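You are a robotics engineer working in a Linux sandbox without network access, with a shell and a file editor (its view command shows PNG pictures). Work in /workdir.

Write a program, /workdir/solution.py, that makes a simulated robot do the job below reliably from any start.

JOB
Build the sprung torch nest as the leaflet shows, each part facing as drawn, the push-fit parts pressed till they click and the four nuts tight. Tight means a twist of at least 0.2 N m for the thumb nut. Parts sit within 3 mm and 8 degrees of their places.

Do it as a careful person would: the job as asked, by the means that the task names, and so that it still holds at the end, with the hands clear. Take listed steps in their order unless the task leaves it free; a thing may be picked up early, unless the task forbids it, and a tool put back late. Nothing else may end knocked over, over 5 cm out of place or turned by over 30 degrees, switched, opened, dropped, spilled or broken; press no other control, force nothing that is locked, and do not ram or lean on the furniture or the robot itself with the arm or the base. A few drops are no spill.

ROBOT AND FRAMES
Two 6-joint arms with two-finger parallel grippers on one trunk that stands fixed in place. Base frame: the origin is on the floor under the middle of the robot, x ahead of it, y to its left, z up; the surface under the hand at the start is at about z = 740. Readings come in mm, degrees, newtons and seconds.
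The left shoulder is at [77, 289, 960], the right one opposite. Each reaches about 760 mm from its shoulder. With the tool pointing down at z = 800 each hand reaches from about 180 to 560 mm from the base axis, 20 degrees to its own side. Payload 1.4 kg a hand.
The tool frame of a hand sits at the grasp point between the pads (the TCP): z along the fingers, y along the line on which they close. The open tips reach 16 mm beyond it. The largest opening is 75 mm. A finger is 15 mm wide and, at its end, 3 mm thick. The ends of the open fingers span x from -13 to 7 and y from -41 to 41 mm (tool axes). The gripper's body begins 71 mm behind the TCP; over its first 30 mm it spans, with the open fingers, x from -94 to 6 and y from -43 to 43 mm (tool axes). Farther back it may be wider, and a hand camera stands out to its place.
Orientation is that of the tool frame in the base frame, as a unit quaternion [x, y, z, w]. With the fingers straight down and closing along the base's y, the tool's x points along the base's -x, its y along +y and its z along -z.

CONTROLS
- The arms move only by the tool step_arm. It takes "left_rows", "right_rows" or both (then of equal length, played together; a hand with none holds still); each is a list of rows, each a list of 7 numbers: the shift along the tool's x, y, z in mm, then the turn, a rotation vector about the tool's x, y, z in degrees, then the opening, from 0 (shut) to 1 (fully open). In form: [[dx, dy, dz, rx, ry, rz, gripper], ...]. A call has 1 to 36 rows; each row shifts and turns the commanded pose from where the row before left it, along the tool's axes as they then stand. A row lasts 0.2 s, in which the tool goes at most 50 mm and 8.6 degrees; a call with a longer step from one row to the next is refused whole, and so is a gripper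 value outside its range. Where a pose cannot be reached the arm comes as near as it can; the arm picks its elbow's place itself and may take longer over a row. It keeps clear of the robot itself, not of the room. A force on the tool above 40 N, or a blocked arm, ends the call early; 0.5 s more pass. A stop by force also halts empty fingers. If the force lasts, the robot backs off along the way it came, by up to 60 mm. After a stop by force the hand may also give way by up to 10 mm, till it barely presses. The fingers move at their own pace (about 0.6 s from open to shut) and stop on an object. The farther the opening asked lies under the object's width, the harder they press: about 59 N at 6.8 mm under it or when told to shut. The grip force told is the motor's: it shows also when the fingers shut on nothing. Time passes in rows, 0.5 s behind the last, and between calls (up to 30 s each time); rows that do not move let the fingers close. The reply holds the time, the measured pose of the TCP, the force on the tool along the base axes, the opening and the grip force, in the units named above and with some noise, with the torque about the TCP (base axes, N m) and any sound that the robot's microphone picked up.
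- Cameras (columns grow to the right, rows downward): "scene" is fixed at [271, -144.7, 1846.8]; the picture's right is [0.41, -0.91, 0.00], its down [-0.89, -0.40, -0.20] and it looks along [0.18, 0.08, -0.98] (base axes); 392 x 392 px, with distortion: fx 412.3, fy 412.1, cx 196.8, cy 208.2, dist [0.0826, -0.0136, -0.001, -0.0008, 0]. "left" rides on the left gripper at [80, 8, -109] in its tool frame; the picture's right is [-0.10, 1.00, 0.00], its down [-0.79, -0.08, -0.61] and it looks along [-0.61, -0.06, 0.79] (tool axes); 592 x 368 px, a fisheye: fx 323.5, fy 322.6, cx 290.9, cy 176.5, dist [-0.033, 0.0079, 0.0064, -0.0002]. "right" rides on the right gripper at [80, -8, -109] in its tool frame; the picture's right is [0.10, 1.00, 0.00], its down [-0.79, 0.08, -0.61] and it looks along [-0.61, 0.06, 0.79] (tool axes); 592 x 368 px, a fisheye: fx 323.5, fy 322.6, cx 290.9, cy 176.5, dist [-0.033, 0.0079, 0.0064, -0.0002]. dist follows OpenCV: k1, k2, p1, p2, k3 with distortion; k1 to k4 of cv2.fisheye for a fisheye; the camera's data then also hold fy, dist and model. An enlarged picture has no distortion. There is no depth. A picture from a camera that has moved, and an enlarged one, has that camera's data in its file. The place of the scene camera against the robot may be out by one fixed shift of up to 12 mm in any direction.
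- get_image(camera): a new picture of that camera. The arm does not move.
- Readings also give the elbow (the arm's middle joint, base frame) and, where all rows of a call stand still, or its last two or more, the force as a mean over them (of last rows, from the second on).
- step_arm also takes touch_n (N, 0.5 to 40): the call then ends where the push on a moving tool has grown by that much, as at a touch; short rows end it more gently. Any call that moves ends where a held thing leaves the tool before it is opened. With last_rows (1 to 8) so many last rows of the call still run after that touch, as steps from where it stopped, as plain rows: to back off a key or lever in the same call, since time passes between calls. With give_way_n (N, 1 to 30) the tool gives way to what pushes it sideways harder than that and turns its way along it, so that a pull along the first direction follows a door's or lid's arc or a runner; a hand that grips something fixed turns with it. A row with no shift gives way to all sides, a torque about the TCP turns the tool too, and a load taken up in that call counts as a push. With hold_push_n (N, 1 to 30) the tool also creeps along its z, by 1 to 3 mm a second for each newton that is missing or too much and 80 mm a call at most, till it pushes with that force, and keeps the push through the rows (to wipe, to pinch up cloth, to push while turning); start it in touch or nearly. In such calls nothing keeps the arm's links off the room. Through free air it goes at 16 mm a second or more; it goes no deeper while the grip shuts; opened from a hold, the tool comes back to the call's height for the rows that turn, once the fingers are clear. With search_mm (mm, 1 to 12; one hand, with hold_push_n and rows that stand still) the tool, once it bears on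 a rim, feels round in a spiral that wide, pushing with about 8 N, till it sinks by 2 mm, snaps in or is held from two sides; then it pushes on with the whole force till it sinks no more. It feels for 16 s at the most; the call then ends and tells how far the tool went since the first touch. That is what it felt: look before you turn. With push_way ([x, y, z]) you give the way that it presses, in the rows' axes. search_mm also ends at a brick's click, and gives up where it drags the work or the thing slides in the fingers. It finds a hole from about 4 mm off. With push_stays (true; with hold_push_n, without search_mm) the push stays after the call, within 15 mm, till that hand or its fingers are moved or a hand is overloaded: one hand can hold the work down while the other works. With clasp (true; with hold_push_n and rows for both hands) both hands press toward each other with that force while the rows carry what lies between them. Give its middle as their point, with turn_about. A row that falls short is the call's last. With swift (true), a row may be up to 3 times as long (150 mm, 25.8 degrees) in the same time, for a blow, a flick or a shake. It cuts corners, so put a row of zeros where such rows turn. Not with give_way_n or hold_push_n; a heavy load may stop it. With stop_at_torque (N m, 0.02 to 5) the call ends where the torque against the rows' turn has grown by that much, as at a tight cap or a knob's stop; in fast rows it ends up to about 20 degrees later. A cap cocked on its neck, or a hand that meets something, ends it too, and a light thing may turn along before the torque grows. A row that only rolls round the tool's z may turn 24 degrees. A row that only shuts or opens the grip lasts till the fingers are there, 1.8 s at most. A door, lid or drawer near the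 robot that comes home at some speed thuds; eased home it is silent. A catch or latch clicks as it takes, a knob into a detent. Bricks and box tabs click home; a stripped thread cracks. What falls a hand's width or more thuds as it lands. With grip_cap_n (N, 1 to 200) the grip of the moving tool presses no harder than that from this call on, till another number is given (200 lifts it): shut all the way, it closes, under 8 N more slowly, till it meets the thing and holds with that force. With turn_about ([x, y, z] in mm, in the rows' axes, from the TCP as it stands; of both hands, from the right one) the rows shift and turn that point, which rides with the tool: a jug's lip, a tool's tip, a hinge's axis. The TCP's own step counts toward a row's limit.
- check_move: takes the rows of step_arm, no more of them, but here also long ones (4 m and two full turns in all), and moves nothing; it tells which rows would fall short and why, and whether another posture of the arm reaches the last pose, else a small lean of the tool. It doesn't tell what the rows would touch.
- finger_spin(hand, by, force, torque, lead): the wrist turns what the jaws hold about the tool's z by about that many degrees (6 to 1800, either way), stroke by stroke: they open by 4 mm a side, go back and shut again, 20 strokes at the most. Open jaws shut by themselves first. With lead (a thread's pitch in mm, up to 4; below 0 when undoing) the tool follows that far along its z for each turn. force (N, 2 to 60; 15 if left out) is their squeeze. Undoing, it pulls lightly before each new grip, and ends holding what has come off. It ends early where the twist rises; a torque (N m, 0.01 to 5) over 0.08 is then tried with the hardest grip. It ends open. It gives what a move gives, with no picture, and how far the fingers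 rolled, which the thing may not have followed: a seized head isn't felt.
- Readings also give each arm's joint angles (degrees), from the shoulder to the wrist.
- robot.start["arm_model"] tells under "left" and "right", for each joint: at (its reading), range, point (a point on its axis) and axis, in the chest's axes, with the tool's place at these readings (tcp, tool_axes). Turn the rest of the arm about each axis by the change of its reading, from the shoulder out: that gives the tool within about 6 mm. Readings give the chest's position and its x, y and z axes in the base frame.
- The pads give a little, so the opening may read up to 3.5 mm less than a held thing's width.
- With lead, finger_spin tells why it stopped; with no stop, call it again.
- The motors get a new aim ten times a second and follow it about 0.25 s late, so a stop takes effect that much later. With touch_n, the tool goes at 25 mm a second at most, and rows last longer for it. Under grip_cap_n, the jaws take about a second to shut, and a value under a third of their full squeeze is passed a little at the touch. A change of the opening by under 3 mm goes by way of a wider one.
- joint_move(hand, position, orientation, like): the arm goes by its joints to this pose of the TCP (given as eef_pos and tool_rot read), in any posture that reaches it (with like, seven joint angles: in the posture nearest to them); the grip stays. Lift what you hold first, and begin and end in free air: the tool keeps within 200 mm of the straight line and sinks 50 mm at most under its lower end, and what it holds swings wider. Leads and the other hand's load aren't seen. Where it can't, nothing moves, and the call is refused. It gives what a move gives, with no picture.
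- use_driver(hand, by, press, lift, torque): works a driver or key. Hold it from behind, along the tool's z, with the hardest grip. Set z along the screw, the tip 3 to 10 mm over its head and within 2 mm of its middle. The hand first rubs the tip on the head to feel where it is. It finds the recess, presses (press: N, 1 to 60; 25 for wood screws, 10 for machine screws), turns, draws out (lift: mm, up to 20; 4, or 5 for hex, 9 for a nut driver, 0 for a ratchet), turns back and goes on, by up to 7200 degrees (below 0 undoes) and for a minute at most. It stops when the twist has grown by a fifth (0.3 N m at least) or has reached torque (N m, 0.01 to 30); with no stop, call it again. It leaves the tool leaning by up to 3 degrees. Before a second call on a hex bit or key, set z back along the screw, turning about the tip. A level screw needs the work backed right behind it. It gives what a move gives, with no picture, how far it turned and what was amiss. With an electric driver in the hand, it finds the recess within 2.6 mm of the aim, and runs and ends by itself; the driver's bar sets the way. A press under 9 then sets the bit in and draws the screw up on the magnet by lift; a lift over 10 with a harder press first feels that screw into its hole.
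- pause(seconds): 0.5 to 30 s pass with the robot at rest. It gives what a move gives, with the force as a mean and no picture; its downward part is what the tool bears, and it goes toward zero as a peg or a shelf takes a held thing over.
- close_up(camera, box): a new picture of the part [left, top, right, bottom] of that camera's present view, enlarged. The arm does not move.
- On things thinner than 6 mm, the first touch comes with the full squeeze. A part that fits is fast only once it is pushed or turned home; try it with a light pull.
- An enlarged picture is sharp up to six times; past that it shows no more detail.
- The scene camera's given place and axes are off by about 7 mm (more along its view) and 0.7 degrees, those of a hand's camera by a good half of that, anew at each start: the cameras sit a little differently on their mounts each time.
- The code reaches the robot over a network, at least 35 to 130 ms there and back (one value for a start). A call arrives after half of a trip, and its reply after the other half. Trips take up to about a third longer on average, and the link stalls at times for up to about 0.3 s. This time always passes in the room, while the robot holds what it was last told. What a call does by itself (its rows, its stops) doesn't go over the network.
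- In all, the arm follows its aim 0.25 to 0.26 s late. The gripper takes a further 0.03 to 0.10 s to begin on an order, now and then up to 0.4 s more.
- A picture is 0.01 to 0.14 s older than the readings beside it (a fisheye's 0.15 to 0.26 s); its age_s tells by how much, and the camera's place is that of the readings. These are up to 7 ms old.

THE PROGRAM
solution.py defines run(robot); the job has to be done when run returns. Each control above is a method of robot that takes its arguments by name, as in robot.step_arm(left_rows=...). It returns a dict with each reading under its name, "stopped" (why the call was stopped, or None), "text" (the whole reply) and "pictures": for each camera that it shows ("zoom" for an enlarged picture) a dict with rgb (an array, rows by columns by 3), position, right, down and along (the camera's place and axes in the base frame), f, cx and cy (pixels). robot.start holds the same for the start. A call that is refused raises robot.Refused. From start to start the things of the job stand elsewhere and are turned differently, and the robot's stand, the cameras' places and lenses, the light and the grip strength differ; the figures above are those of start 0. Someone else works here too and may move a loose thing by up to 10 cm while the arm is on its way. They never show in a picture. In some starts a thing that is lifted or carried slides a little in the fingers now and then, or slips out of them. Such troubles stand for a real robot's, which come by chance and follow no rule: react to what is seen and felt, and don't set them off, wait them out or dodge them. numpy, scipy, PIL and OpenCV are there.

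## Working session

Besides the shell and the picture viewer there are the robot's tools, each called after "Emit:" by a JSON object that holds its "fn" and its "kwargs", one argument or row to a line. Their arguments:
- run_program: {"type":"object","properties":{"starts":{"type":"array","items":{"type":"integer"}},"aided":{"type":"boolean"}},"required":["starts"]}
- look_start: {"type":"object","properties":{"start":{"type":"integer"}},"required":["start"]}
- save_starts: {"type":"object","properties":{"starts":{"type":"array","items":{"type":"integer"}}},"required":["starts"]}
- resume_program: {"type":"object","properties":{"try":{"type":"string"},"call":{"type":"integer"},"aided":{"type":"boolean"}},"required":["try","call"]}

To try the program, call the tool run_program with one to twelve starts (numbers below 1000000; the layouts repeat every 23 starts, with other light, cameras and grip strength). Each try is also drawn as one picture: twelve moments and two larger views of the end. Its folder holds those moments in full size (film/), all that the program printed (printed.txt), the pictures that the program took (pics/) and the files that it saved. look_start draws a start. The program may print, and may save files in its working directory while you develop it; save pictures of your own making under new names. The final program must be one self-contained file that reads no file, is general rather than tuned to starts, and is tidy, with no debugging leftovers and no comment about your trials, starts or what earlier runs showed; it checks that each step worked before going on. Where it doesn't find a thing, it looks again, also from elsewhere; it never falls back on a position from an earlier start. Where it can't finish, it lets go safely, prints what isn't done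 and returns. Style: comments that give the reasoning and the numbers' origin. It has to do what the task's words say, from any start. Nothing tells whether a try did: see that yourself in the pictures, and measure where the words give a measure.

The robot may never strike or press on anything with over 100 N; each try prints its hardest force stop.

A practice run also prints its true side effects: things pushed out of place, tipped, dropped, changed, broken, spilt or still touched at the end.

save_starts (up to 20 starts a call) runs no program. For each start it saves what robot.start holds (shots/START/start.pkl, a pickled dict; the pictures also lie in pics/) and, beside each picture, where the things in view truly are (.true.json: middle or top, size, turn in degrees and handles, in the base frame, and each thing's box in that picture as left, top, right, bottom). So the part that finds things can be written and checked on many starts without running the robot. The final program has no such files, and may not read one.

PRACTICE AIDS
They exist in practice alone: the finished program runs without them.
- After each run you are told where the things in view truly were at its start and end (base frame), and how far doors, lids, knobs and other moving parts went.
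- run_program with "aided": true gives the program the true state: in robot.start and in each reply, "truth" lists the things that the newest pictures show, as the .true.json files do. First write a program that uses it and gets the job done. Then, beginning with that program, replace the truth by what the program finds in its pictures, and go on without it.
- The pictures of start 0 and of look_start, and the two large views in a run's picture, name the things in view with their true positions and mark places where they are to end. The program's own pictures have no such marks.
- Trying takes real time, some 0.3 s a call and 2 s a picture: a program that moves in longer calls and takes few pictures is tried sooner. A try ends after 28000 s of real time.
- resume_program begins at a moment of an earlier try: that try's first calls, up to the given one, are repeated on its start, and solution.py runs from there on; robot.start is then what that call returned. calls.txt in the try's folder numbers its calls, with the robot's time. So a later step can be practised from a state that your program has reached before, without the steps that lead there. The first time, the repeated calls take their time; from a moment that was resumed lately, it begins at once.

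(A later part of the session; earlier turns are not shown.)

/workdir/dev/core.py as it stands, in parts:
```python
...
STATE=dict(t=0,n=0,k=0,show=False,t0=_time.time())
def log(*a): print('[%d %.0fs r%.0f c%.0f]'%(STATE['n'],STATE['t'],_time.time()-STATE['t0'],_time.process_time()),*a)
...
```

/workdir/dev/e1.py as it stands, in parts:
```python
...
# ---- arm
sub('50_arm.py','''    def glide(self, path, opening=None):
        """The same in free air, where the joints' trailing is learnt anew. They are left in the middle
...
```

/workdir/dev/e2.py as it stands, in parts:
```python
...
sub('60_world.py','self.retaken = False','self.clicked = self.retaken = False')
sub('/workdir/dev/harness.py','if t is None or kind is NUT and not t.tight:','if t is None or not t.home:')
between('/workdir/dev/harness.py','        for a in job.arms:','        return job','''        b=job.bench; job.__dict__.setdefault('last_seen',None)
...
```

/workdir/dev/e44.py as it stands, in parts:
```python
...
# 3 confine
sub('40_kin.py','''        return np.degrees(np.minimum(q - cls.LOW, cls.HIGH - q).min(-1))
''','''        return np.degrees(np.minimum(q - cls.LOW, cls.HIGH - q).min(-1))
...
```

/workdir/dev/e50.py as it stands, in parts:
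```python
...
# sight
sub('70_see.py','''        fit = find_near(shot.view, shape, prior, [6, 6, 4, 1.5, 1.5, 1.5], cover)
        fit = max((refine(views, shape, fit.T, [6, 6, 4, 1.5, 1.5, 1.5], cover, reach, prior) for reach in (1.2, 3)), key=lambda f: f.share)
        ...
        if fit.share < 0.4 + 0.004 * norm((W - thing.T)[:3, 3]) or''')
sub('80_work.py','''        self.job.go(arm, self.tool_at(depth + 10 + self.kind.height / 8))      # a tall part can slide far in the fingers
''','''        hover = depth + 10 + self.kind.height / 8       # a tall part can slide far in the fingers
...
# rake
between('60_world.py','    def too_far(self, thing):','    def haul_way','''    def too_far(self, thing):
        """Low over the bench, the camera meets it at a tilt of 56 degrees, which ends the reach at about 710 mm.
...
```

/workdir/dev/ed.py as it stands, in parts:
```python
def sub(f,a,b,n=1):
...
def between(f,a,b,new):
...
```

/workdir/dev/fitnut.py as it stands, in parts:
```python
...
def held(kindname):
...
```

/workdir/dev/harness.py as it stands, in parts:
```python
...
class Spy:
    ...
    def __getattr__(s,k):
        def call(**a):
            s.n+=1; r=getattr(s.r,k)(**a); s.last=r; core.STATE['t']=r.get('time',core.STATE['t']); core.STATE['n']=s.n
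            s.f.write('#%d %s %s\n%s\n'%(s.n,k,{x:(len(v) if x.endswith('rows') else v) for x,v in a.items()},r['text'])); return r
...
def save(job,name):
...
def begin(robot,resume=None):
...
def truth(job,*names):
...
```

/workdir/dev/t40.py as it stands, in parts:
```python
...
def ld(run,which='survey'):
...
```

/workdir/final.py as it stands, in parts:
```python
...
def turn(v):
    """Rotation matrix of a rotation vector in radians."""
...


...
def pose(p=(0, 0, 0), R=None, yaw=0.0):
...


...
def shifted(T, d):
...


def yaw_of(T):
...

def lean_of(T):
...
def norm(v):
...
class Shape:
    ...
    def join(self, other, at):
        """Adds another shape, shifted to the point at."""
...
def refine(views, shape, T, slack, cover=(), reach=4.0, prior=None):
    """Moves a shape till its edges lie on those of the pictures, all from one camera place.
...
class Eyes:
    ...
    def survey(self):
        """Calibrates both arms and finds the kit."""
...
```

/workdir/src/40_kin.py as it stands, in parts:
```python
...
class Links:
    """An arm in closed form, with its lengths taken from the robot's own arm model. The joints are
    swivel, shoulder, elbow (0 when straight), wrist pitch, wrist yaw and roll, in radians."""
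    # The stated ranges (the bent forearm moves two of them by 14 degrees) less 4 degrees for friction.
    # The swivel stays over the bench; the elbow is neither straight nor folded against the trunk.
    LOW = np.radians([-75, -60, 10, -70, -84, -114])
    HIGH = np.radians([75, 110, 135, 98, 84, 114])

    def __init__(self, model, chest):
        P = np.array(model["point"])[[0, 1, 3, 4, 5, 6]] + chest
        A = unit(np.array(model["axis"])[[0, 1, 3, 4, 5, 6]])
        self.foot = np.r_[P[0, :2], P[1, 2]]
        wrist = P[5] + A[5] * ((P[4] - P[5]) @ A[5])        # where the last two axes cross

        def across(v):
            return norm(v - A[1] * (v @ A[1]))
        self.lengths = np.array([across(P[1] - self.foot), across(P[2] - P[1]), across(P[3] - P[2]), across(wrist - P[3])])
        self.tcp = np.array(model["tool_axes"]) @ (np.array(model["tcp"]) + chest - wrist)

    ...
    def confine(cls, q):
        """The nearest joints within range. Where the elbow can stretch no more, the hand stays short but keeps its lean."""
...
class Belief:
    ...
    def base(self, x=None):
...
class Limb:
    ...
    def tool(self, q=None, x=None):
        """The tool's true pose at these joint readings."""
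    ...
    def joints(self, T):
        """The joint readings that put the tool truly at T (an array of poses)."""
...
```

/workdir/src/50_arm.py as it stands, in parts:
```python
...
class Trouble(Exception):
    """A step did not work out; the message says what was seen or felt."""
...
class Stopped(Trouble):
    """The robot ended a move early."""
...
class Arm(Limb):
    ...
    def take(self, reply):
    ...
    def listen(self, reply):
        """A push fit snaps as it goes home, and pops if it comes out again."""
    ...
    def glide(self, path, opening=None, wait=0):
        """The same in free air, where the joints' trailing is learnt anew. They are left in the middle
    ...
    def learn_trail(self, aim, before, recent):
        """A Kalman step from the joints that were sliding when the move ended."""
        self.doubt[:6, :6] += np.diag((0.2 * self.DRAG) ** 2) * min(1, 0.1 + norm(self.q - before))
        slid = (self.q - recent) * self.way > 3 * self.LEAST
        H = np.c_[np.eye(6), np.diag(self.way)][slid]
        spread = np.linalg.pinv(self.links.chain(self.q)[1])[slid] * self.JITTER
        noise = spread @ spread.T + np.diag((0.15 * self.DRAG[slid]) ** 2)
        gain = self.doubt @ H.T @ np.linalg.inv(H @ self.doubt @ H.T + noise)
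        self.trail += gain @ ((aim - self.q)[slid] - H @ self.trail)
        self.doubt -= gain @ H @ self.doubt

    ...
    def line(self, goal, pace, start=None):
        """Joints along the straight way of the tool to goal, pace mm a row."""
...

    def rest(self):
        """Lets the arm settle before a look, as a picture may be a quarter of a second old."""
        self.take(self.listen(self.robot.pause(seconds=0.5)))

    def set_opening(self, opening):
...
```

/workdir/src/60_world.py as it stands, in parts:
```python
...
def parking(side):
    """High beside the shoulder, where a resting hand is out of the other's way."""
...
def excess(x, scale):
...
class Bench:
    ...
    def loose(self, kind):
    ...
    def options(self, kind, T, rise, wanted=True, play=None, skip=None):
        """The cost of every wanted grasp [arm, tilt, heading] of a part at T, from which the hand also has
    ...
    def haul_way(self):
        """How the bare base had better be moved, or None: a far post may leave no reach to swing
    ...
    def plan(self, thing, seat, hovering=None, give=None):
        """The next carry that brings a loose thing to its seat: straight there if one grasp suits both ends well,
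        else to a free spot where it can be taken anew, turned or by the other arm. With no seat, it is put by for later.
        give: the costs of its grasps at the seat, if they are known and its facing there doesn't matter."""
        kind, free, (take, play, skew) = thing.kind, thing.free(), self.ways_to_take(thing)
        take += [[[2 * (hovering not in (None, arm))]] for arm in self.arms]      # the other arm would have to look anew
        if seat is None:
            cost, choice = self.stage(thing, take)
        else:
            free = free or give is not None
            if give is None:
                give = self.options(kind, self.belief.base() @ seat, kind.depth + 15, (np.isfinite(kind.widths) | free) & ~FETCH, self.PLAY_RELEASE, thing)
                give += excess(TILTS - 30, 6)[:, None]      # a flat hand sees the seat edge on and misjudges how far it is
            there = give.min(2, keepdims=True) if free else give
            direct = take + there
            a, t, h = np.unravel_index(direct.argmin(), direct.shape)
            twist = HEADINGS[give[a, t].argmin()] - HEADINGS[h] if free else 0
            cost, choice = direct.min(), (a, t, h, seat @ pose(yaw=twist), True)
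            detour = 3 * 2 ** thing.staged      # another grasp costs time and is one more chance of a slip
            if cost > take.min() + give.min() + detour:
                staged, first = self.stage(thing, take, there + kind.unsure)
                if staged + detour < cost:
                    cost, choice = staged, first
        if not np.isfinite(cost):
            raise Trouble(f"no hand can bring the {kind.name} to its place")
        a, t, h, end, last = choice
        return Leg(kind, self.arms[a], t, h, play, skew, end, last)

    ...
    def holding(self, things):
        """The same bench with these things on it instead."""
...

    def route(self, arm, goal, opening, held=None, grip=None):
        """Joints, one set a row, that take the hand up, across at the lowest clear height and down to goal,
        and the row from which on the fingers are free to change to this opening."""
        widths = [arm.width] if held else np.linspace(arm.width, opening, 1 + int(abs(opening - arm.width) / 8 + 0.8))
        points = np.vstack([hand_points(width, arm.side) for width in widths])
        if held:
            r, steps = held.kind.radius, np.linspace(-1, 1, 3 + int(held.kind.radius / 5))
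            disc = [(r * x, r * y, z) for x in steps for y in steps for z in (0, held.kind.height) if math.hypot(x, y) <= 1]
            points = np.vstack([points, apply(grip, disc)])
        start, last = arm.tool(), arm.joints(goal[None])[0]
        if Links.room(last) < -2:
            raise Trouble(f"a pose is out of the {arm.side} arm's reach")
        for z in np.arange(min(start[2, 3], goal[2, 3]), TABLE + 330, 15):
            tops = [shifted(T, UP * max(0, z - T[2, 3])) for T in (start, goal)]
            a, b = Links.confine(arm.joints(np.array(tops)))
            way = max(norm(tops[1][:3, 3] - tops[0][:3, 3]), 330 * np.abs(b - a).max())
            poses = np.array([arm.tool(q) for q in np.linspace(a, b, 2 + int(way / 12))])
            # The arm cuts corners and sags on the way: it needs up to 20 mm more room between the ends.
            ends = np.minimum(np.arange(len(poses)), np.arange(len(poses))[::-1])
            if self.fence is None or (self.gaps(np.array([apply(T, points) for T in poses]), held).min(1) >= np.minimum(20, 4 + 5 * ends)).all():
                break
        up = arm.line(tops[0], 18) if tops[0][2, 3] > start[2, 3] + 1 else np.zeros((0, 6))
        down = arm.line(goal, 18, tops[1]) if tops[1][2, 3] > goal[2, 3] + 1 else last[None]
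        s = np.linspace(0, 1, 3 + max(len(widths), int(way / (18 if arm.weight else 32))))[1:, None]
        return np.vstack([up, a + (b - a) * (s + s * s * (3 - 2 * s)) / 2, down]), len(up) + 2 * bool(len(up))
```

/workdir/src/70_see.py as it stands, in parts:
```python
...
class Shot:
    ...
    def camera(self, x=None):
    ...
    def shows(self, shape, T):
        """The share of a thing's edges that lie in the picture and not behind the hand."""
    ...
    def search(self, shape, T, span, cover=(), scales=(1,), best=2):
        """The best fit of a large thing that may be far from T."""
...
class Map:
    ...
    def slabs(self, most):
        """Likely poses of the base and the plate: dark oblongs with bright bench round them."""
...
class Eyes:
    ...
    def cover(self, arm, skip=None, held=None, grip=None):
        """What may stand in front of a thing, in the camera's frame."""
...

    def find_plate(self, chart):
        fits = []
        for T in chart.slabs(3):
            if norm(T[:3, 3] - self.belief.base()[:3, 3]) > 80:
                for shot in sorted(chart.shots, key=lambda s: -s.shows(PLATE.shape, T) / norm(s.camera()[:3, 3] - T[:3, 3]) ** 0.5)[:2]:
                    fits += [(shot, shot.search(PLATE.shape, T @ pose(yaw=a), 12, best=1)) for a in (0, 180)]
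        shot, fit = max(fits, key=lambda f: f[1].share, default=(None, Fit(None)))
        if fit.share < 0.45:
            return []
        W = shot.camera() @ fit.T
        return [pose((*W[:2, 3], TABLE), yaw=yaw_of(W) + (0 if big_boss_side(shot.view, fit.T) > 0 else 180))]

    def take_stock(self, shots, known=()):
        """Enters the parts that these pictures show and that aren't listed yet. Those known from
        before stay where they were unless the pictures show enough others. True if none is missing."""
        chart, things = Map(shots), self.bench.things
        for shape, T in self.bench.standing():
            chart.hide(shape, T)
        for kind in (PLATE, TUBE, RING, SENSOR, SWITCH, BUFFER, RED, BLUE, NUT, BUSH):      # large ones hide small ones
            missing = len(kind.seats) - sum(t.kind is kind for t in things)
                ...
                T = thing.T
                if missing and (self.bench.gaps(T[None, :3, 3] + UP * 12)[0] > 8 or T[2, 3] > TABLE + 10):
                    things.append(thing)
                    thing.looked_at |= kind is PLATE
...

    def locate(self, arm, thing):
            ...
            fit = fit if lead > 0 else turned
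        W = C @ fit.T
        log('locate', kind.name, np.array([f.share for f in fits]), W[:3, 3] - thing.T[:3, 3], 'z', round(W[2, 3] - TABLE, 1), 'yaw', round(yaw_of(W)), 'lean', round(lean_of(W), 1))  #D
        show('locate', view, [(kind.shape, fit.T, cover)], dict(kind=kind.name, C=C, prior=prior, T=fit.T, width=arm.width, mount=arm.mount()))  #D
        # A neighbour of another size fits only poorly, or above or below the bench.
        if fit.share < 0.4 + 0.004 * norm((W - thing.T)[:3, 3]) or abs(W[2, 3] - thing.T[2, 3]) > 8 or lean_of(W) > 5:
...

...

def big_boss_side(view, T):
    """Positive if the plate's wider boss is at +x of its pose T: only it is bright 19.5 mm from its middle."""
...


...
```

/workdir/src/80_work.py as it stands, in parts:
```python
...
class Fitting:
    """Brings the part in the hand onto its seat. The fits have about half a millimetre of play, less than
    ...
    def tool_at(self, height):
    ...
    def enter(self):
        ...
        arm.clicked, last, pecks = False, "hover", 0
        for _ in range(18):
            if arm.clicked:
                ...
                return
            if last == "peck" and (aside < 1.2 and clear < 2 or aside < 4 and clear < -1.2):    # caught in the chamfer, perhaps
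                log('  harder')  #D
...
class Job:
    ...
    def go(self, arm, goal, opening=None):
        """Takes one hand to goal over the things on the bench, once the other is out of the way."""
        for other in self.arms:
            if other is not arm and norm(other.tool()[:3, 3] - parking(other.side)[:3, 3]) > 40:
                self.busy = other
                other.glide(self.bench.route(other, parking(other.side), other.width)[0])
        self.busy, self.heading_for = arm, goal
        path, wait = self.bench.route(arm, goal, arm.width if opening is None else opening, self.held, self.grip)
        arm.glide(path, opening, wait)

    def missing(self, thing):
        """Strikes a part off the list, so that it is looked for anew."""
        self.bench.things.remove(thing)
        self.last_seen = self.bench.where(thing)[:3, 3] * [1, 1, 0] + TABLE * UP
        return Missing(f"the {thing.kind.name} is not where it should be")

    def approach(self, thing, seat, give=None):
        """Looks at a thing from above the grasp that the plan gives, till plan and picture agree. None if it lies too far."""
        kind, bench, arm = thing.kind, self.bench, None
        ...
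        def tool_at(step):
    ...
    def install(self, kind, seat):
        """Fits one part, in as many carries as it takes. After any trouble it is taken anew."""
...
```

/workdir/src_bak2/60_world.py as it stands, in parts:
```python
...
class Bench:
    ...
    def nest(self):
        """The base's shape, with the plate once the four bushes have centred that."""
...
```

```bash
cd /workdir/dev; cat > e60.py <<'E'
from ed import *
sub('40_kin.py','''    HIGH = np.radians([75, 110, 135, 98, 84, 114])
''','''    HIGH = np.radians([75, 110, 135, 98, 84, 114])
    # With the elbow straighter than this, the readings go astray: the hand ends up nearer than they say,
    # and once the elbow bends again it hangs up to 50 mm lower for some seconds.
    STRAIGHT = math.radians(19)
''')
sub('50_arm.py','''        """A Kalman step from the joints that were sliding when the move ended."""
''','''        """A Kalman step from the joints that were sliding when the move ended. More than 2 degrees isn't friction."""
        if np.abs(aim - self.q - self.trail[:6] - self.way * self.trail[6:]).max() > math.radians(2):
            log('  no trail', np.degrees(aim - self.q))  #D
            return
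''')
sub('50_arm.py','''    def rest(self):
        """Lets the arm settle before a look, as a picture may be a quarter of a second old."""
        self.take(self.listen(self.robot.pause(seconds=0.5)))''','''    def rest(self, seconds=0.5):
        """Lets the arm settle, as before a look: a picture may be a quarter of a second old."""
        self.take(self.listen(self.robot.pause(seconds=seconds)))''')
sub('60_world.py','''    def route(self, arm, goal, opening, held=None, grip=None):
        """Joints, one set a row, that take the hand up, across at the lowest clear height and down to goal,
        and the row from which on the fingers are free to change to this opening."""''','''    def route(self, arm, goal, opening, held=None, grip=None, aloft=False):
        """Joints, one set a row, that take the hand up, across at the lowest clear height and down to goal, and the
        row from which on the fingers are free to change to this opening. Aloft, it crosses 60 mm higher and stays up."""''')
sub('60_world.py','''                break
        up = arm.line(tops[0], 18)''','''                break
        if aloft:
            tops = [shifted(T, UP * max(0, min(z + 60, TABLE + 200) - T[2, 3])) for T in tops]
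            a, b = Links.confine(arm.joints(np.array(tops)))
            goal, last = tops[1], b
        up = arm.line(tops[0], 18)''')
sub('60_world.py','''misjudges how far it is
''','''misjudges how far it is
                elbows = np.degrees([arm.joints(self.belief.base() @ seat @ kind.grasps)[..., 2] for arm in self.arms])
                give += excess(36 - elbows, 7)              # the look at the seat may yet ask for 10 mm more reach
''')
between('80_work.py','''        for other in self.arms:
            if other is not arm and norm''','    def missing(self','''        for other in self.arms:
            if other is not arm and norm(other.tool()[:3, 3] - parking(other.side)[:3, 3]) > 40:
                self.travel(other, parking(other.side))
        self.heading_for = goal
        self.travel(arm, goal, opening, self.held)

    def travel(self, arm, goal, opening=None, held=None):
        self.busy = arm
        if arm.q[2] < Links.STRAIGHT < arm.joints(goal[None])[0, 2] / 2:
            log('  aloft', np.degrees(arm.q).round())  #D
            arm.glide(self.bench.route(arm, goal, arm.width, held, self.grip, aloft=True)[0])
            arm.rest(6)
        path, wait = self.bench.route(arm, goal, arm.width if opening is None else opening, held, self.grip)
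        arm.glide(path, opening, wait)

''')
sub('80_work.py','for _ in range(18):','for _ in range(11):')
sub('80_work.py','''            if last == "peck" and (aside''','''            if arm.joints(self.tool_at(depth)[None])[0, 2] < 0.75 * Links.STRAIGHT:
                raise Trouble(f"held so, the {self.kind.name} does not reach its seat")
            if last == "peck" and (aside''')
between('70_see.py','    def find_plate(self','    def take_stock','''    def find_plate(self, chart):
        """Looks for it on the bench and then, as it may have slipped out of the fingers there, on the nest."""
        B, fits = self.belief.base(), []
        for T in chart.slabs(3):
            if norm((T - B)[:3, 3]) > 80:
                for shot in sorted(chart.shots, key=lambda s: -s.shows(PLATE.shape, T) / norm(s.camera()[:3, 3] - T[:3, 3]) ** 0.5)[:2]:
                    fits += [(shot, shot.search(PLATE.shape, T @ pose(yaw=a), 12, best=1)) for a in (0, 180)]
        shot, fit = max(fits, key=lambda f: f[1].share, default=(None, Fit(None)))
        if fit.share < 0.45:
            for shot, x, y, z, yaw in itertools.product(chart.shots[:2], (-60, 0, 60), (-60, 0, 60), (45, POST_TOP), (-14, 0, 14)):
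                fits.append((shot, shot.search(PLATE.shape, B @ pose((x, y, z), yaw=yaw), 45, best=1)))
            fits = [(shot, tip_plate(shot.view, fit, [shot.fingers])) for shot, fit in sorted(fits, key=lambda f: -f[1].share)[:12]]
            shot, fit = max(fits, key=lambda f: f[1].share)
            log('plate on nest', np.array([f.share for _, f in fits]))  #D
            if fit.share < 0.5:
                return []
        return [lying(shot.camera() @ fit.T @ pose(yaw=0 if big_boss_side(shot.view, fit.T) > 0 else 180))]

''')
sub('70_see.py','''> 8 or T[2, 3] > TABLE + 10):''','''> 8 or T[2, 3] > TABLE + 10 or kind is PLATE):''')
sub('70_see.py','''        W = C @ fit.T
        log('locate\'''','''        fit = tip_plate(view, fit, cover[-1:]) if kind is PLATE else fit
        W = C @ fit.T
        log('locate\'''')
sub('70_see.py','''        # A neighbour of another size''','''        if kind is PLATE and fit.share > 0.55 and lying(W) is W:
            thing.T, thing.looked_at = W, True
            return True
        # A neighbour of another size''')
sub('70_see.py','''def big_boss_side(view, T):''','''def tip_plate(view, fit, cover):
    """A plate that has slipped may lie with one edge on something, so a poor fit is tried anew with more and more lean."""
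    for _ in range(4):
        if fit.share < 0.55:
            starts = [fit.T @ pose(UP * 12, turn(np.radians([x, y, 0]))) @ pose(-UP * 12) for x, y in ((0, 0), (8, 0), (-8, 0), (0, 6), (0, -6))]
            fit = max([fit] + [refine([view], PLATE.shape, S, [15, 15, 15, 12, 12, 10], cover, 10) for S in starts], key=lambda f: f.share)
    return fit


def lying(W):
    """The pose of a plate that was seen at W: flat on the bench, unless it is off that by more than a far look errs."""
    return W if lean_of(W) > 4 or W[2, 3] > TABLE + 14 else pose((*W[:2, 3], TABLE), yaw=yaw_of(W))


def big_boss_side(view, T):''')
sub('/workdir/dev/harness.py','''            s.n+=1; r=''','''            if time.time()-core.STATE['t0']>core.STATE.get('wall',4500): raise TimeoutError('wall guard')
            s.n+=1; r=''')
E
python3 e60.py; cat > t51.py <<'E'
from harness import *
from t40 import ld
for run in ('056_start107','056_start63','056_start65','056_start105','056_start108'):
    job=ld(run); b=job.bench
    if (w:=b.haul_way()) is not None: job.belief.x[48:50]+=w[:2]
    for kind in LEAFLET:
        o=[]
        for seat in kind.seats:
            give=b.holding([]).options(kind,job.belief.base()@seat,kind.depth+15,np.isfinite(kind.widths)&~FETCH,3.5)+excess(TILTS-30,6)[:,None]
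            el=np.degrees([arm.joints(job.belief.base()@seat@kind.grasps)[...,2] for arm in b.arms])
            r=[]
            for g in give,give+excess(36-el,7):
                k=np.unravel_index(g.argmin(),g.shape); r.append('%s t%d h%d q%d c%.1f'%('LR'[k[0]],TILTS[k[1]],HEADINGS[k[2]],el[k],g.min()))
            if el[k]<36 or r[0][:10]!=r[1][:10]: o.append(' -> '.join(r))
        if o: print(run,kind.name,o)
job=ld('056_start107'); b=job.bench; t=b.loose(SWITCH)[0]; t.T=pose((532,-305,TABLE),yaw=164); t.looked_at=True; b.loose(RING)[0].T=pose((425,-300,TABLE))
leg=b.plan(t,SWITCH.seats[0],b.arms[1]); print(leg.last,leg.end[:2,3])
E
python3 t51.py; grep -n Trouble ../runs/052_start63/out.txt | cut -c1-170
```

```text
056_start63 limit switch ['R t40 h90 q26 c5.1 -> R t40 h90 q26 c7.0']
056_start63 stop buffer ['L t35 h60 q23 c4.0 -> L t40 h50 q37 c4.8']
056_start63 sensor ['R t40 h90 q21 c6.7 -> R t45 h90 q37 c7.2']
056_start63 tube ['L t40 h70 q30 c4.3 -> L t40 h70 q30 c4.8']
056_start65 stop buffer ['R t35 h210 q24 c2.3 -> R t40 h210 q41 c3.2']
056_start65 red spring ['L t45 h160 q30 c8.2 -> L t45 h160 q30 c8.8', 'R t40 h210 q34 c4.3 -> R t40 h210 q34 c4.4']
056_start65 guide bush ['L t45 h160 q28 c8.2 -> L t45 h160 q28 c9.3', 'R t40 h210 q31 c4.3 -> R t40 h210 q31 c4.7']
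056_start65 thumb nut ['L t45 h160 q26 c8.1 -> L t45 h160 q26 c10.1', 'R t40 h210 q28 c4.2 -> R t40 h210 q28 c5.2']
056_start65 tube ['R t40 h210 q32 c4.2 -> R t40 h210 q32 c4.5']
056_start108 guide bush ['R t35 h10 q34 c1.8 -> R t35 h10 q34 c1.9']
056_start108 thumb nut ['R t35 h10 q31 c1.8 -> R t35 h10 q31 c2.2']
True [0. 0.]
53:Trouble with the limit switch: the thumb nut lies out of reach
55:Trouble with the limit switch: the thumb nut lies out of reach
57:Trouble with the limit switch: the thumb nut lies out of reach
59:Trouble with the limit switch: the thumb nut lies out of reach
737:Trouble with the thumb nut: the thumb nut lies out of reach
738:Trouble with the thumb nut: the thumb nut lies out of reach
739:Trouble with the thumb nut: the thumb nut lies out of reach
740:Trouble with the thumb nut: the thumb nut lies out of reach
741:Trouble with the thumb nut: the thumb nut lies out of reach
742:Trouble with the thumb nut: the thumb nut lies out of reach
743:Trouble with the thumb nut: the thumb nut lies out of reach
749:    raise Trouble(f"many tries did not fit the {kind.name}")
750:core.Trouble: many tries did not fit the thumb nut
```

```bash
cd /workdir; rm -f abort; cat > solution.py <<'E'
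import sys; sys.path.insert(0,'/workdir/dev')
from harness import *
class Done(Exception): pass
def run(robot):
    s=int(os.getcwd().split('start')[1]); core.STATE['wall']=480
    job=begin(robot)
    try:
        job.eyes.survey(); save(job,'survey')
        if s in (63,107):
            for kind in (SWITCH,BUFFER):
                for seat in kind.seats: job.install(kind,seat); save(job,kind.name)
        else:
            away={56:0,57:25,58:50,66:80,68:115}[s]; job.bench.sorted_out=True
            glide=Arm.glide; st=dict(dropped=False)
            def g(arm,path,*a,**k):
                if job.held and job.held.kind is PLATE and not st['dropped'] and len(path)>12:
                    d=[norm((arm.tool(q)@job.grip-job.belief.base())[:2,3]) for q in path]
                    if d[-1]<10:
                        n=len(d) if away==0 else 1+int(np.argmin(np.abs(np.array(d)-away)))
                        glide(arm,path[:n]); arm.set_opening(42); arm.set_opening(0); st['dropped']=True
                        log('dropped',d[n-1],truth(job,'plate','base')); raise Stopped('test')
                return glide(arm,path,*a,**k)
            Arm.glide=g
            Bench.in_the_way=lambda self:None
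            look=Fitting.look
            def l(self,*a):
                look(self,*a); raise Done()
            Fitting.look=l
            job.install(PLATE,PLATE.seats[0])
    except Done: log('DONE')
    except Exception: traceback.print_exc(file=sys.stdout)
    log('END')
E
```

```text
(no output)
```

Emit:
{"fn": "run_program", "kwargs": {
  "starts": [63,107,56,57,58,66,68],
  "aided": true
}}

```text
start 63: the program ran to its end; ended at 590 s after 272 calls; force stops 0; side effects: none; picture: runs/057_start63/film.png
truly, at the start (base frame, mm): nest base middle [650.0, -75.0, 779.0], turned -94.0 degrees; die spring middle [313.0, 171.0, 755.0], turned 94.0 degrees; die spring middle [462.0, 204.0, 755.0], turned 140.0 degrees; die spring middle [477.0, 310.0, 755.0], turned 144.0 degrees; die spring middle [508.0, -79.0, 755.0], turned 137.0 degrees; nest plate middle [642.0, 217.0, 751.0], turned -93.0 degrees; guide bush middle [534.0, -147.0, 748.0], turned 96.0 degrees; guide bush middle [375.0, -326.0, 748.0], turned 70.0 degrees; guide bush middle [397.0, -241.0, 748.0], turned -83.0 degrees; guide bush middle [425.0, 44.0, 748.0], turned 124.0 degrees; limit switch middle [559.0, 10.0, 755.0], turned 178.0 degrees; stop buffer middle [325.0, 231.0, 753.0], turned -51.0 degrees; stop buffer middle [379.0, 83.0, 753.0], turned -110.0 degrees; thumb nut middle [508.0, -284.0, 747.0], turned -64.0 degrees; thumb nut middle [771.0, -311.0, 747.0], turned 60.0 degrees; thumb nut middle [463.0, -221.0, 747.0], turned -35.0 degrees
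truly, at the end (base frame, mm): nest base middle [629.0, -58.0, 779.0], turned -96.0 degrees; die spring middle [313.0, 171.0, 755.0], turned 94.0 degrees; die spring middle [462.0, 204.0, 755.0], turned 140.0 degrees; die spring middle [477.0, 310.0, 755.0], turned 144.0 degrees; die spring middle [508.0, -79.0, 755.0], turned 137.0 degrees; nest plate middle [642.0, 217.0, 751.0], turned -93.0 degrees; guide bush middle [534.0, -147.0, 748.0], turned 96.0 degrees; guide bush middle [375.0, -326.0, 748.0], turned 70.0 degrees; guide bush middle [397.0, -241.0, 748.0], turned -83.0 degrees; guide bush middle [425.0, 44.0, 748.0], turned 124.0 degrees; limit switch middle [629.0, -58.0, 773.0], turned -96.0 degrees; stop buffer middle [389.0, 293.0, 749.0], turned -45.0 degrees; stop buffer middle [634.0, -6.0, 771.0], turned -106.0 degrees; thumb nut middle [508.0, -284.0, 747.0], turned -64.0 degrees; thumb nut middle [688.0, -292.0, 747.0], turned 58.0 degrees; thumb nut middle [463.0, -221.0, 747.0], turned -35.0 degrees

start 107: the program ran to its end; ended at 217 s after 103 calls; force stops 0; side effects: none; picture: runs/057_start107/film.png
truly, at the start (base frame, mm): nest base middle [550.0, -105.0, 779.0], turned -90.0 degrees; die spring middle [482.0, 138.0, 755.0], turned 144.0 degrees; die spring middle [375.0, 78.0, 755.0], turned 91.0 degrees; die spring middle [640.0, -46.0, 755.0], turned 126.0 degrees; die spring middle [568.0, 45.0, 755.0], turned 147.0 degrees; nest plate middle [650.0, 120.0, 751.0], turned -90.0 degrees; guide bush middle [418.0, -393.0, 748.0], turned 168.0 degrees; guide bush middle [676.0, -437.0, 748.0], turned 69.0 degrees; guide bush middle [519.0, -374.0, 748.0], turned 91.0 degrees; guide bush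 middle [368.0, -90.0, 748.0], turned -155.0 degrees; limit switch middle [529.0, -302.0, 755.0], turned 164.0 degrees; stop buffer middle [339.0, -33.0, 753.0], turned 80.0 degrees; stop buffer middle [523.0, 262.0, 753.0], turned -163.0 degrees; thumb nut middle [458.0, -28.0, 747.0], turned -22.0 degrees; thumb nut middle [472.0, -433.0, 747.0], turned 24.0 degrees; thumb nut middle [351.0, -276.0, 747.0], turned 34.0 degrees
truly, at the end (base frame, mm): nest base middle [550.0, -105.0, 779.0], turned -90.0 degrees; die spring middle [482.0, 138.0, 755.0], turned 144.0 degrees; die spring middle [375.0, 78.0, 755.0], turned 91.0 degrees; die spring middle [640.0, -46.0, 755.0], turned 126.0 degrees; die spring middle [568.0, 45.0, 755.0], turned 147.0 degrees; nest plate middle [650.0, 120.0, 751.0], turned -90.0 degrees; guide bush middle [418.0, -393.0, 748.0], turned 168.0 degrees; guide bush middle [676.0, -437.0, 748.0], turned 69.0 degrees; guide bush middle [519.0, -374.0, 748.0], turned 91.0 degrees; guide bush middle [368.0, -90.0, 748.0], turned -155.0 degrees; limit switch middle [550.0, -105.0, 773.0], turned -90.0 degrees; stop buffer middle [550.0, -53.0, 771.0], turned 71.0 degrees; stop buffer middle [550.0, -157.0, 771.0], turned 47.0 degrees; thumb nut middle [458.0, -28.0, 747.0], turned -22.0 degrees; thumb nut middle [472.0, -433.0, 747.0], turned 24.0 degrees; thumb nut middle [351.0, -276.0, 747.0], turned 34.0 degrees

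start 56: the program ran to its end; ended at 519 s after 238 calls; force stops 0; side effects: nf plate is still touched; picture: runs/057_start56/film.png
truly, at the start (base frame, mm): nest base middle [539.0, -57.0, 779.0], turned -89.0 degrees; die spring middle [649.0, -15.0, 755.0], turned -32.0 degrees; die spring middle [443.0, -3.0, 755.0], turned -16.0 degrees; die spring middle [383.0, 177.0, 755.0], turned -73.0 degrees; die spring middle [426.0, 238.0, 755.0], turned -53.0 degrees; nest plate middle [629.0, 202.0, 751.0], turned -82.0 degrees; guide bush middle [587.0, -360.0, 748.0], turned -28.0 degrees; guide bush middle [667.0, -396.0, 748.0], turned 162.0 degrees; guide bush middle [407.0, -114.0, 748.0], turned -53.0 degrees; guide bush middle [755.0, -298.0, 748.0], turned 142.0 degrees; limit switch middle [449.0, -280.0, 755.0], turned 128.0 degrees; stop buffer middle [673.0, -68.0, 753.0], turned 93.0 degrees; stop buffer middle [435.0, 65.0, 753.0], turned -154.0 degrees; thumb nut middle [418.0, -202.0, 747.0], turned -129.0 degrees; thumb nut middle [511.0, -245.0, 747.0], turned -9.0 degrees; thumb nut middle [444.0, -65.0, 747.0], turned -66.0 degrees
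truly, at the end (base frame, mm): nest base middle [539.0, -57.0, 779.0], turned -89.0 degrees; die spring middle [649.0, -15.0, 755.0], turned -32.0 degrees; die spring middle [443.0, -3.0, 755.0], turned -16.0 degrees; die spring middle [383.0, 177.0, 755.0], turned -73.0 degrees; die spring middle [426.0, 238.0, 755.0], turned -53.0 degrees; nest plate middle [538.0, -56.0, 833.0], turned -89.0 degrees; guide bush middle [587.0, -360.0, 748.0], turned -28.0 degrees; guide bush middle [667.0, -396.0, 748.0], turned 162.0 degrees; guide bush middle [407.0, -114.0, 748.0], turned -53.0 degrees; guide bush middle [755.0, -298.0, 748.0], turned 142.0 degrees; limit switch middle [449.0, -280.0, 755.0], turned 128.0 degrees; stop buffer middle [673.0, -68.0, 753.0], turned 93.0 degrees; stop buffer middle [435.0, 65.0, 753.0], turned -154.0 degrees; thumb nut middle [418.0, -202.0, 747.0], turned -129.0 degrees; thumb nut middle [511.0, -245.0, 747.0], turned -9.0 degrees; thumb nut middle [444.0, -65.0, 747.0], turned -66.0 degrees

start 57: the program ran to its end; ended at 356 s after 173 calls; force stops 0; side effects: none; picture: runs/057_start57/film.png
truly, at the start (base frame, mm): nest base middle [551.0, -52.0, 779.0], turned -97.0 degrees; die spring middle [444.0, -208.0, 755.0], turned -159.0 degrees; die spring middle [590.0, 309.0, 755.0], turned 91.0 degrees; die spring middle [549.0, -228.0, 755.0], turned 26.0 degrees; die spring middle [412.0, 228.0, 755.0], turned 14.0 degrees; nest plate middle [668.0, 224.0, 751.0], turned -93.0 degrees; guide bush middle [416.0, -71.0, 748.0], turned -18.0 degrees; guide bush middle [614.0, -200.0, 748.0], turned 60.0 degrees; guide bush middle [420.0, -255.0, 748.0], turned -14.0 degrees; guide bush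 middle [596.0, -273.0, 748.0], turned 48.0 degrees; limit switch middle [538.0, 118.0, 755.0], turned 171.0 degrees; stop buffer middle [433.0, 58.0, 753.0], turned -160.0 degrees; stop buffer middle [322.0, -10.0, 753.0], turned -25.0 degrees; thumb nut middle [319.0, -251.0, 747.0], turned 79.0 degrees; thumb nut middle [368.0, -267.0, 747.0], turned -142.0 degrees; thumb nut middle [677.0, -49.0, 747.0], turned 143.0 degrees
truly, at the end (base frame, mm): nest base middle [551.0, -52.0, 779.0], turned -97.0 degrees; die spring middle [444.0, -208.0, 755.0], turned -159.0 degrees; die spring middle [590.0, 309.0, 755.0], turned 91.0 degrees; die spring middle [549.0, -228.0, 755.0], turned 26.0 degrees; die spring middle [412.0, 228.0, 755.0], turned 14.0 degrees; nest plate middle [561.0, -41.0, 805.0], turned -97.0 degrees; guide bush middle [416.0, -71.0, 748.0], turned -18.0 degrees; guide bush middle [614.0, -200.0, 748.0], turned 60.0 degrees; guide bush middle [420.0, -255.0, 748.0], turned -14.0 degrees; guide bush middle [596.0, -273.0, 748.0], turned 48.0 degrees; limit switch middle [538.0, 118.0, 755.0], turned 171.0 degrees; stop buffer middle [433.0, 58.0, 753.0], turned -160.0 degrees; stop buffer middle [322.0, -10.0, 753.0], turned -25.0 degrees; thumb nut middle [319.0, -251.0, 747.0], turned 79.0 degrees; thumb nut middle [368.0, -267.0, 747.0], turned -142.0 degrees; thumb nut middle [677.0, -49.0, 747.0], turned 143.0 degrees

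start 58: the program ran to its end; ended at 302 s after 155 calls; force stops 0; side effects: nf plate is still touched; picture: runs/057_start58/film.png
truly, at the start (base frame, mm): nest base middle [509.0, -42.0, 779.0], turned -97.0 degrees; die spring middle [563.0, 155.0, 755.0], turned -30.0 degrees; die spring middle [623.0, -82.0, 755.0], turned -176.0 degrees; die spring middle [503.0, 179.0, 755.0], turned -109.0 degrees; die spring middle [387.0, 1.0, 755.0], turned 50.0 degrees; nest plate middle [669.0, 128.0, 751.0], turned -89.0 degrees; guide bush middle [612.0, -24.0, 748.0], turned 141.0 degrees; guide bush middle [552.0, -304.0, 748.0], turned -98.0 degrees; guide bush middle [498.0, 111.0, 748.0], turned -123.0 degrees; guide bush middle [357.0, -282.0, 748.0], turned 24.0 degrees; limit switch middle [462.0, -217.0, 755.0], turned 179.0 degrees; stop buffer middle [393.0, 113.0, 753.0], turned 160.0 degrees; stop buffer middle [305.0, 196.0, 753.0], turned 113.0 degrees; thumb nut middle [497.0, -383.0, 747.0], turned 84.0 degrees; thumb nut middle [282.0, -77.0, 747.0], turned -56.0 degrees; thumb nut middle [659.0, -305.0, 747.0], turned -162.0 degrees
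truly, at the end (base frame, mm): nest base middle [509.0, -42.0, 779.0], turned -97.0 degrees; die spring middle [563.0, 155.0, 755.0], turned -30.0 degrees; die spring middle [697.0, -113.0, 755.0], turned 180.0 degrees; die spring middle [503.0, 179.0, 755.0], turned -109.0 degrees; die spring middle [387.0, 1.0, 755.0], turned 50.0 degrees; nest plate middle [506.0, -41.0, 843.0], turned -97.0 degrees; guide bush middle [579.0, -38.0, 748.0], turned 106.0 degrees; guide bush middle [552.0, -304.0, 748.0], turned -98.0 degrees; guide bush middle [498.0, 111.0, 748.0], turned -123.0 degrees; guide bush middle [357.0, -282.0, 748.0], turned 24.0 degrees; limit switch middle [462.0, -217.0, 755.0], turned 179.0 degrees; stop buffer middle [393.0, 113.0, 753.0], turned 160.0 degrees; stop buffer middle [305.0, 196.0, 753.0], turned 113.0 degrees; thumb nut middle [497.0, -383.0, 747.0], turned 84.0 degrees; thumb nut middle [282.0, -77.0, 747.0], turned -56.0 degrees; thumb nut middle [659.0, -305.0, 747.0], turned -162.0 degrees

start 66: the program ran to its end; ended at 422 s after 178 calls; force stops 0; side effects: none; picture: runs/057_start66/film.png
truly, at the start (base frame, mm): nest base middle [550.0, -55.0, 779.0], turned -90.0 degrees; die spring middle [636.0, -154.0, 755.0], turned -157.0 degrees; die spring middle [510.0, 304.0, 755.0], turned -39.0 degrees; die spring middle [469.0, 155.0, 755.0], turned -37.0 degrees; die spring middle [460.0, 296.0, 755.0], turned 124.0 degrees; nest plate middle [651.0, 215.0, 751.0], turned -89.0 degrees; guide bush middle [452.0, -315.0, 748.0], turned 68.0 degrees; guide bush middle [612.0, -204.0, 748.0], turned -107.0 degrees; guide bush middle [499.0, -352.0, 748.0], turned 173.0 degrees; guide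 bush middle [452.0, -383.0, 748.0], turned -138.0 degrees; limit switch middle [445.0, -66.0, 755.0], turned -96.0 degrees; stop buffer middle [492.0, 218.0, 753.0], turned -83.0 degrees; stop buffer middle [463.0, 107.0, 753.0], turned 155.0 degrees; thumb nut middle [580.0, -349.0, 747.0], turned 135.0 degrees; thumb nut middle [549.0, -237.0, 747.0], turned 29.0 degrees; thumb nut middle [696.0, -129.0, 747.0], turned -123.0 degrees
truly, at the end (base frame, mm): nest base middle [550.0, -55.0, 779.0], turned -90.0 degrees; die spring middle [636.0, -154.0, 755.0], turned -157.0 degrees; die spring middle [510.0, 304.0, 755.0], turned -39.0 degrees; die spring middle [469.0, 155.0, 755.0], turned -37.0 degrees; die spring middle [460.0, 296.0, 755.0], turned 124.0 degrees; nest plate middle [624.0, 27.0, 763.0], turned -93.0 degrees; guide bush middle [452.0, -315.0, 748.0], turned 68.0 degrees; guide bush middle [612.0, -204.0, 748.0], turned -107.0 degrees; guide bush middle [499.0, -352.0, 748.0], turned 173.0 degrees; guide bush middle [452.0, -383.0, 748.0], turned -138.0 degrees; limit switch middle [445.0, -66.0, 755.0], turned -96.0 degrees; stop buffer middle [492.0, 218.0, 753.0], turned -83.0 degrees; stop buffer middle [463.0, 107.0, 753.0], turned 155.0 degrees; thumb nut middle [580.0, -349.0, 747.0], turned 135.0 degrees; thumb nut middle [549.0, -237.0, 747.0], turned 29.0 degrees; thumb nut middle [696.0, -129.0, 747.0], turned -123.0 degrees

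start 68: the program ran to its end; ended at 377 s after 189 calls; force stops 0; side effects: nf plate is still touched; picture: runs/057_start68/film.png
truly, at the start (base frame, mm): nest base middle [550.0, -55.0, 779.0], turned -90.0 degrees; die spring middle [562.0, 165.0, 755.0], turned -41.0 degrees; die spring middle [549.0, 218.0, 755.0], turned -92.0 degrees; die spring middle [677.0, -75.0, 755.0], turned -36.0 degrees; die spring middle [364.0, 113.0, 755.0], turned -69.0 degrees; nest plate middle [668.0, 211.0, 751.0], turned -90.0 degrees; guide bush middle [456.0, 22.0, 748.0], turned -79.0 degrees; guide bush middle [633.0, 64.0, 748.0], turned -170.0 degrees; guide bush middle [385.0, -90.0, 748.0], turned 32.0 degrees; guide bush middle [458.0, -203.0, 748.0], turned -64.0 degrees; limit switch middle [503.0, 142.0, 755.0], turned -27.0 degrees; stop buffer middle [401.0, 71.0, 753.0], turned 151.0 degrees; stop buffer middle [366.0, 246.0, 753.0], turned -99.0 degrees; thumb nut middle [365.0, -369.0, 747.0], turned 2.0 degrees; thumb nut middle [697.0, -371.0, 747.0], turned 94.0 degrees; thumb nut middle [520.0, -224.0, 747.0], turned -109.0 degrees
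truly, at the end (base frame, mm): nest base middle [550.0, -55.0, 779.0], turned -90.0 degrees; die spring middle [562.0, 165.0, 755.0], turned -41.0 degrees; die spring middle [549.0, 218.0, 755.0], turned -92.0 degrees; die spring middle [677.0, -75.0, 755.0], turned -36.0 degrees; die spring middle [364.0, 113.0, 755.0], turned -69.0 degrees; nest plate middle [552.0, -56.0, 839.0], turned -90.0 degrees; guide bush middle [456.0, 22.0, 748.0], turned -79.0 degrees; guide bush middle [613.0, -50.0, 748.0], turned 32.0 degrees; guide bush middle [385.0, -90.0, 748.0], turned 32.0 degrees; guide bush middle [458.0, -203.0, 748.0], turned -64.0 degrees; limit switch middle [503.0, 142.0, 755.0], turned -27.0 degrees; stop buffer middle [401.0, 71.0, 753.0], turned 151.0 degrees; thumb nut middle [365.0, -369.0, 747.0], turned 2.0 degrees; thumb nut middle [697.0, -371.0, 747.0], turned 94.0 degrees; thumb nut middle [520.0, -224.0, 747.0], turned -109.0 degrees; thumb nut middle [570.0, -363.0, 747.0], turned -49.0 degrees
```

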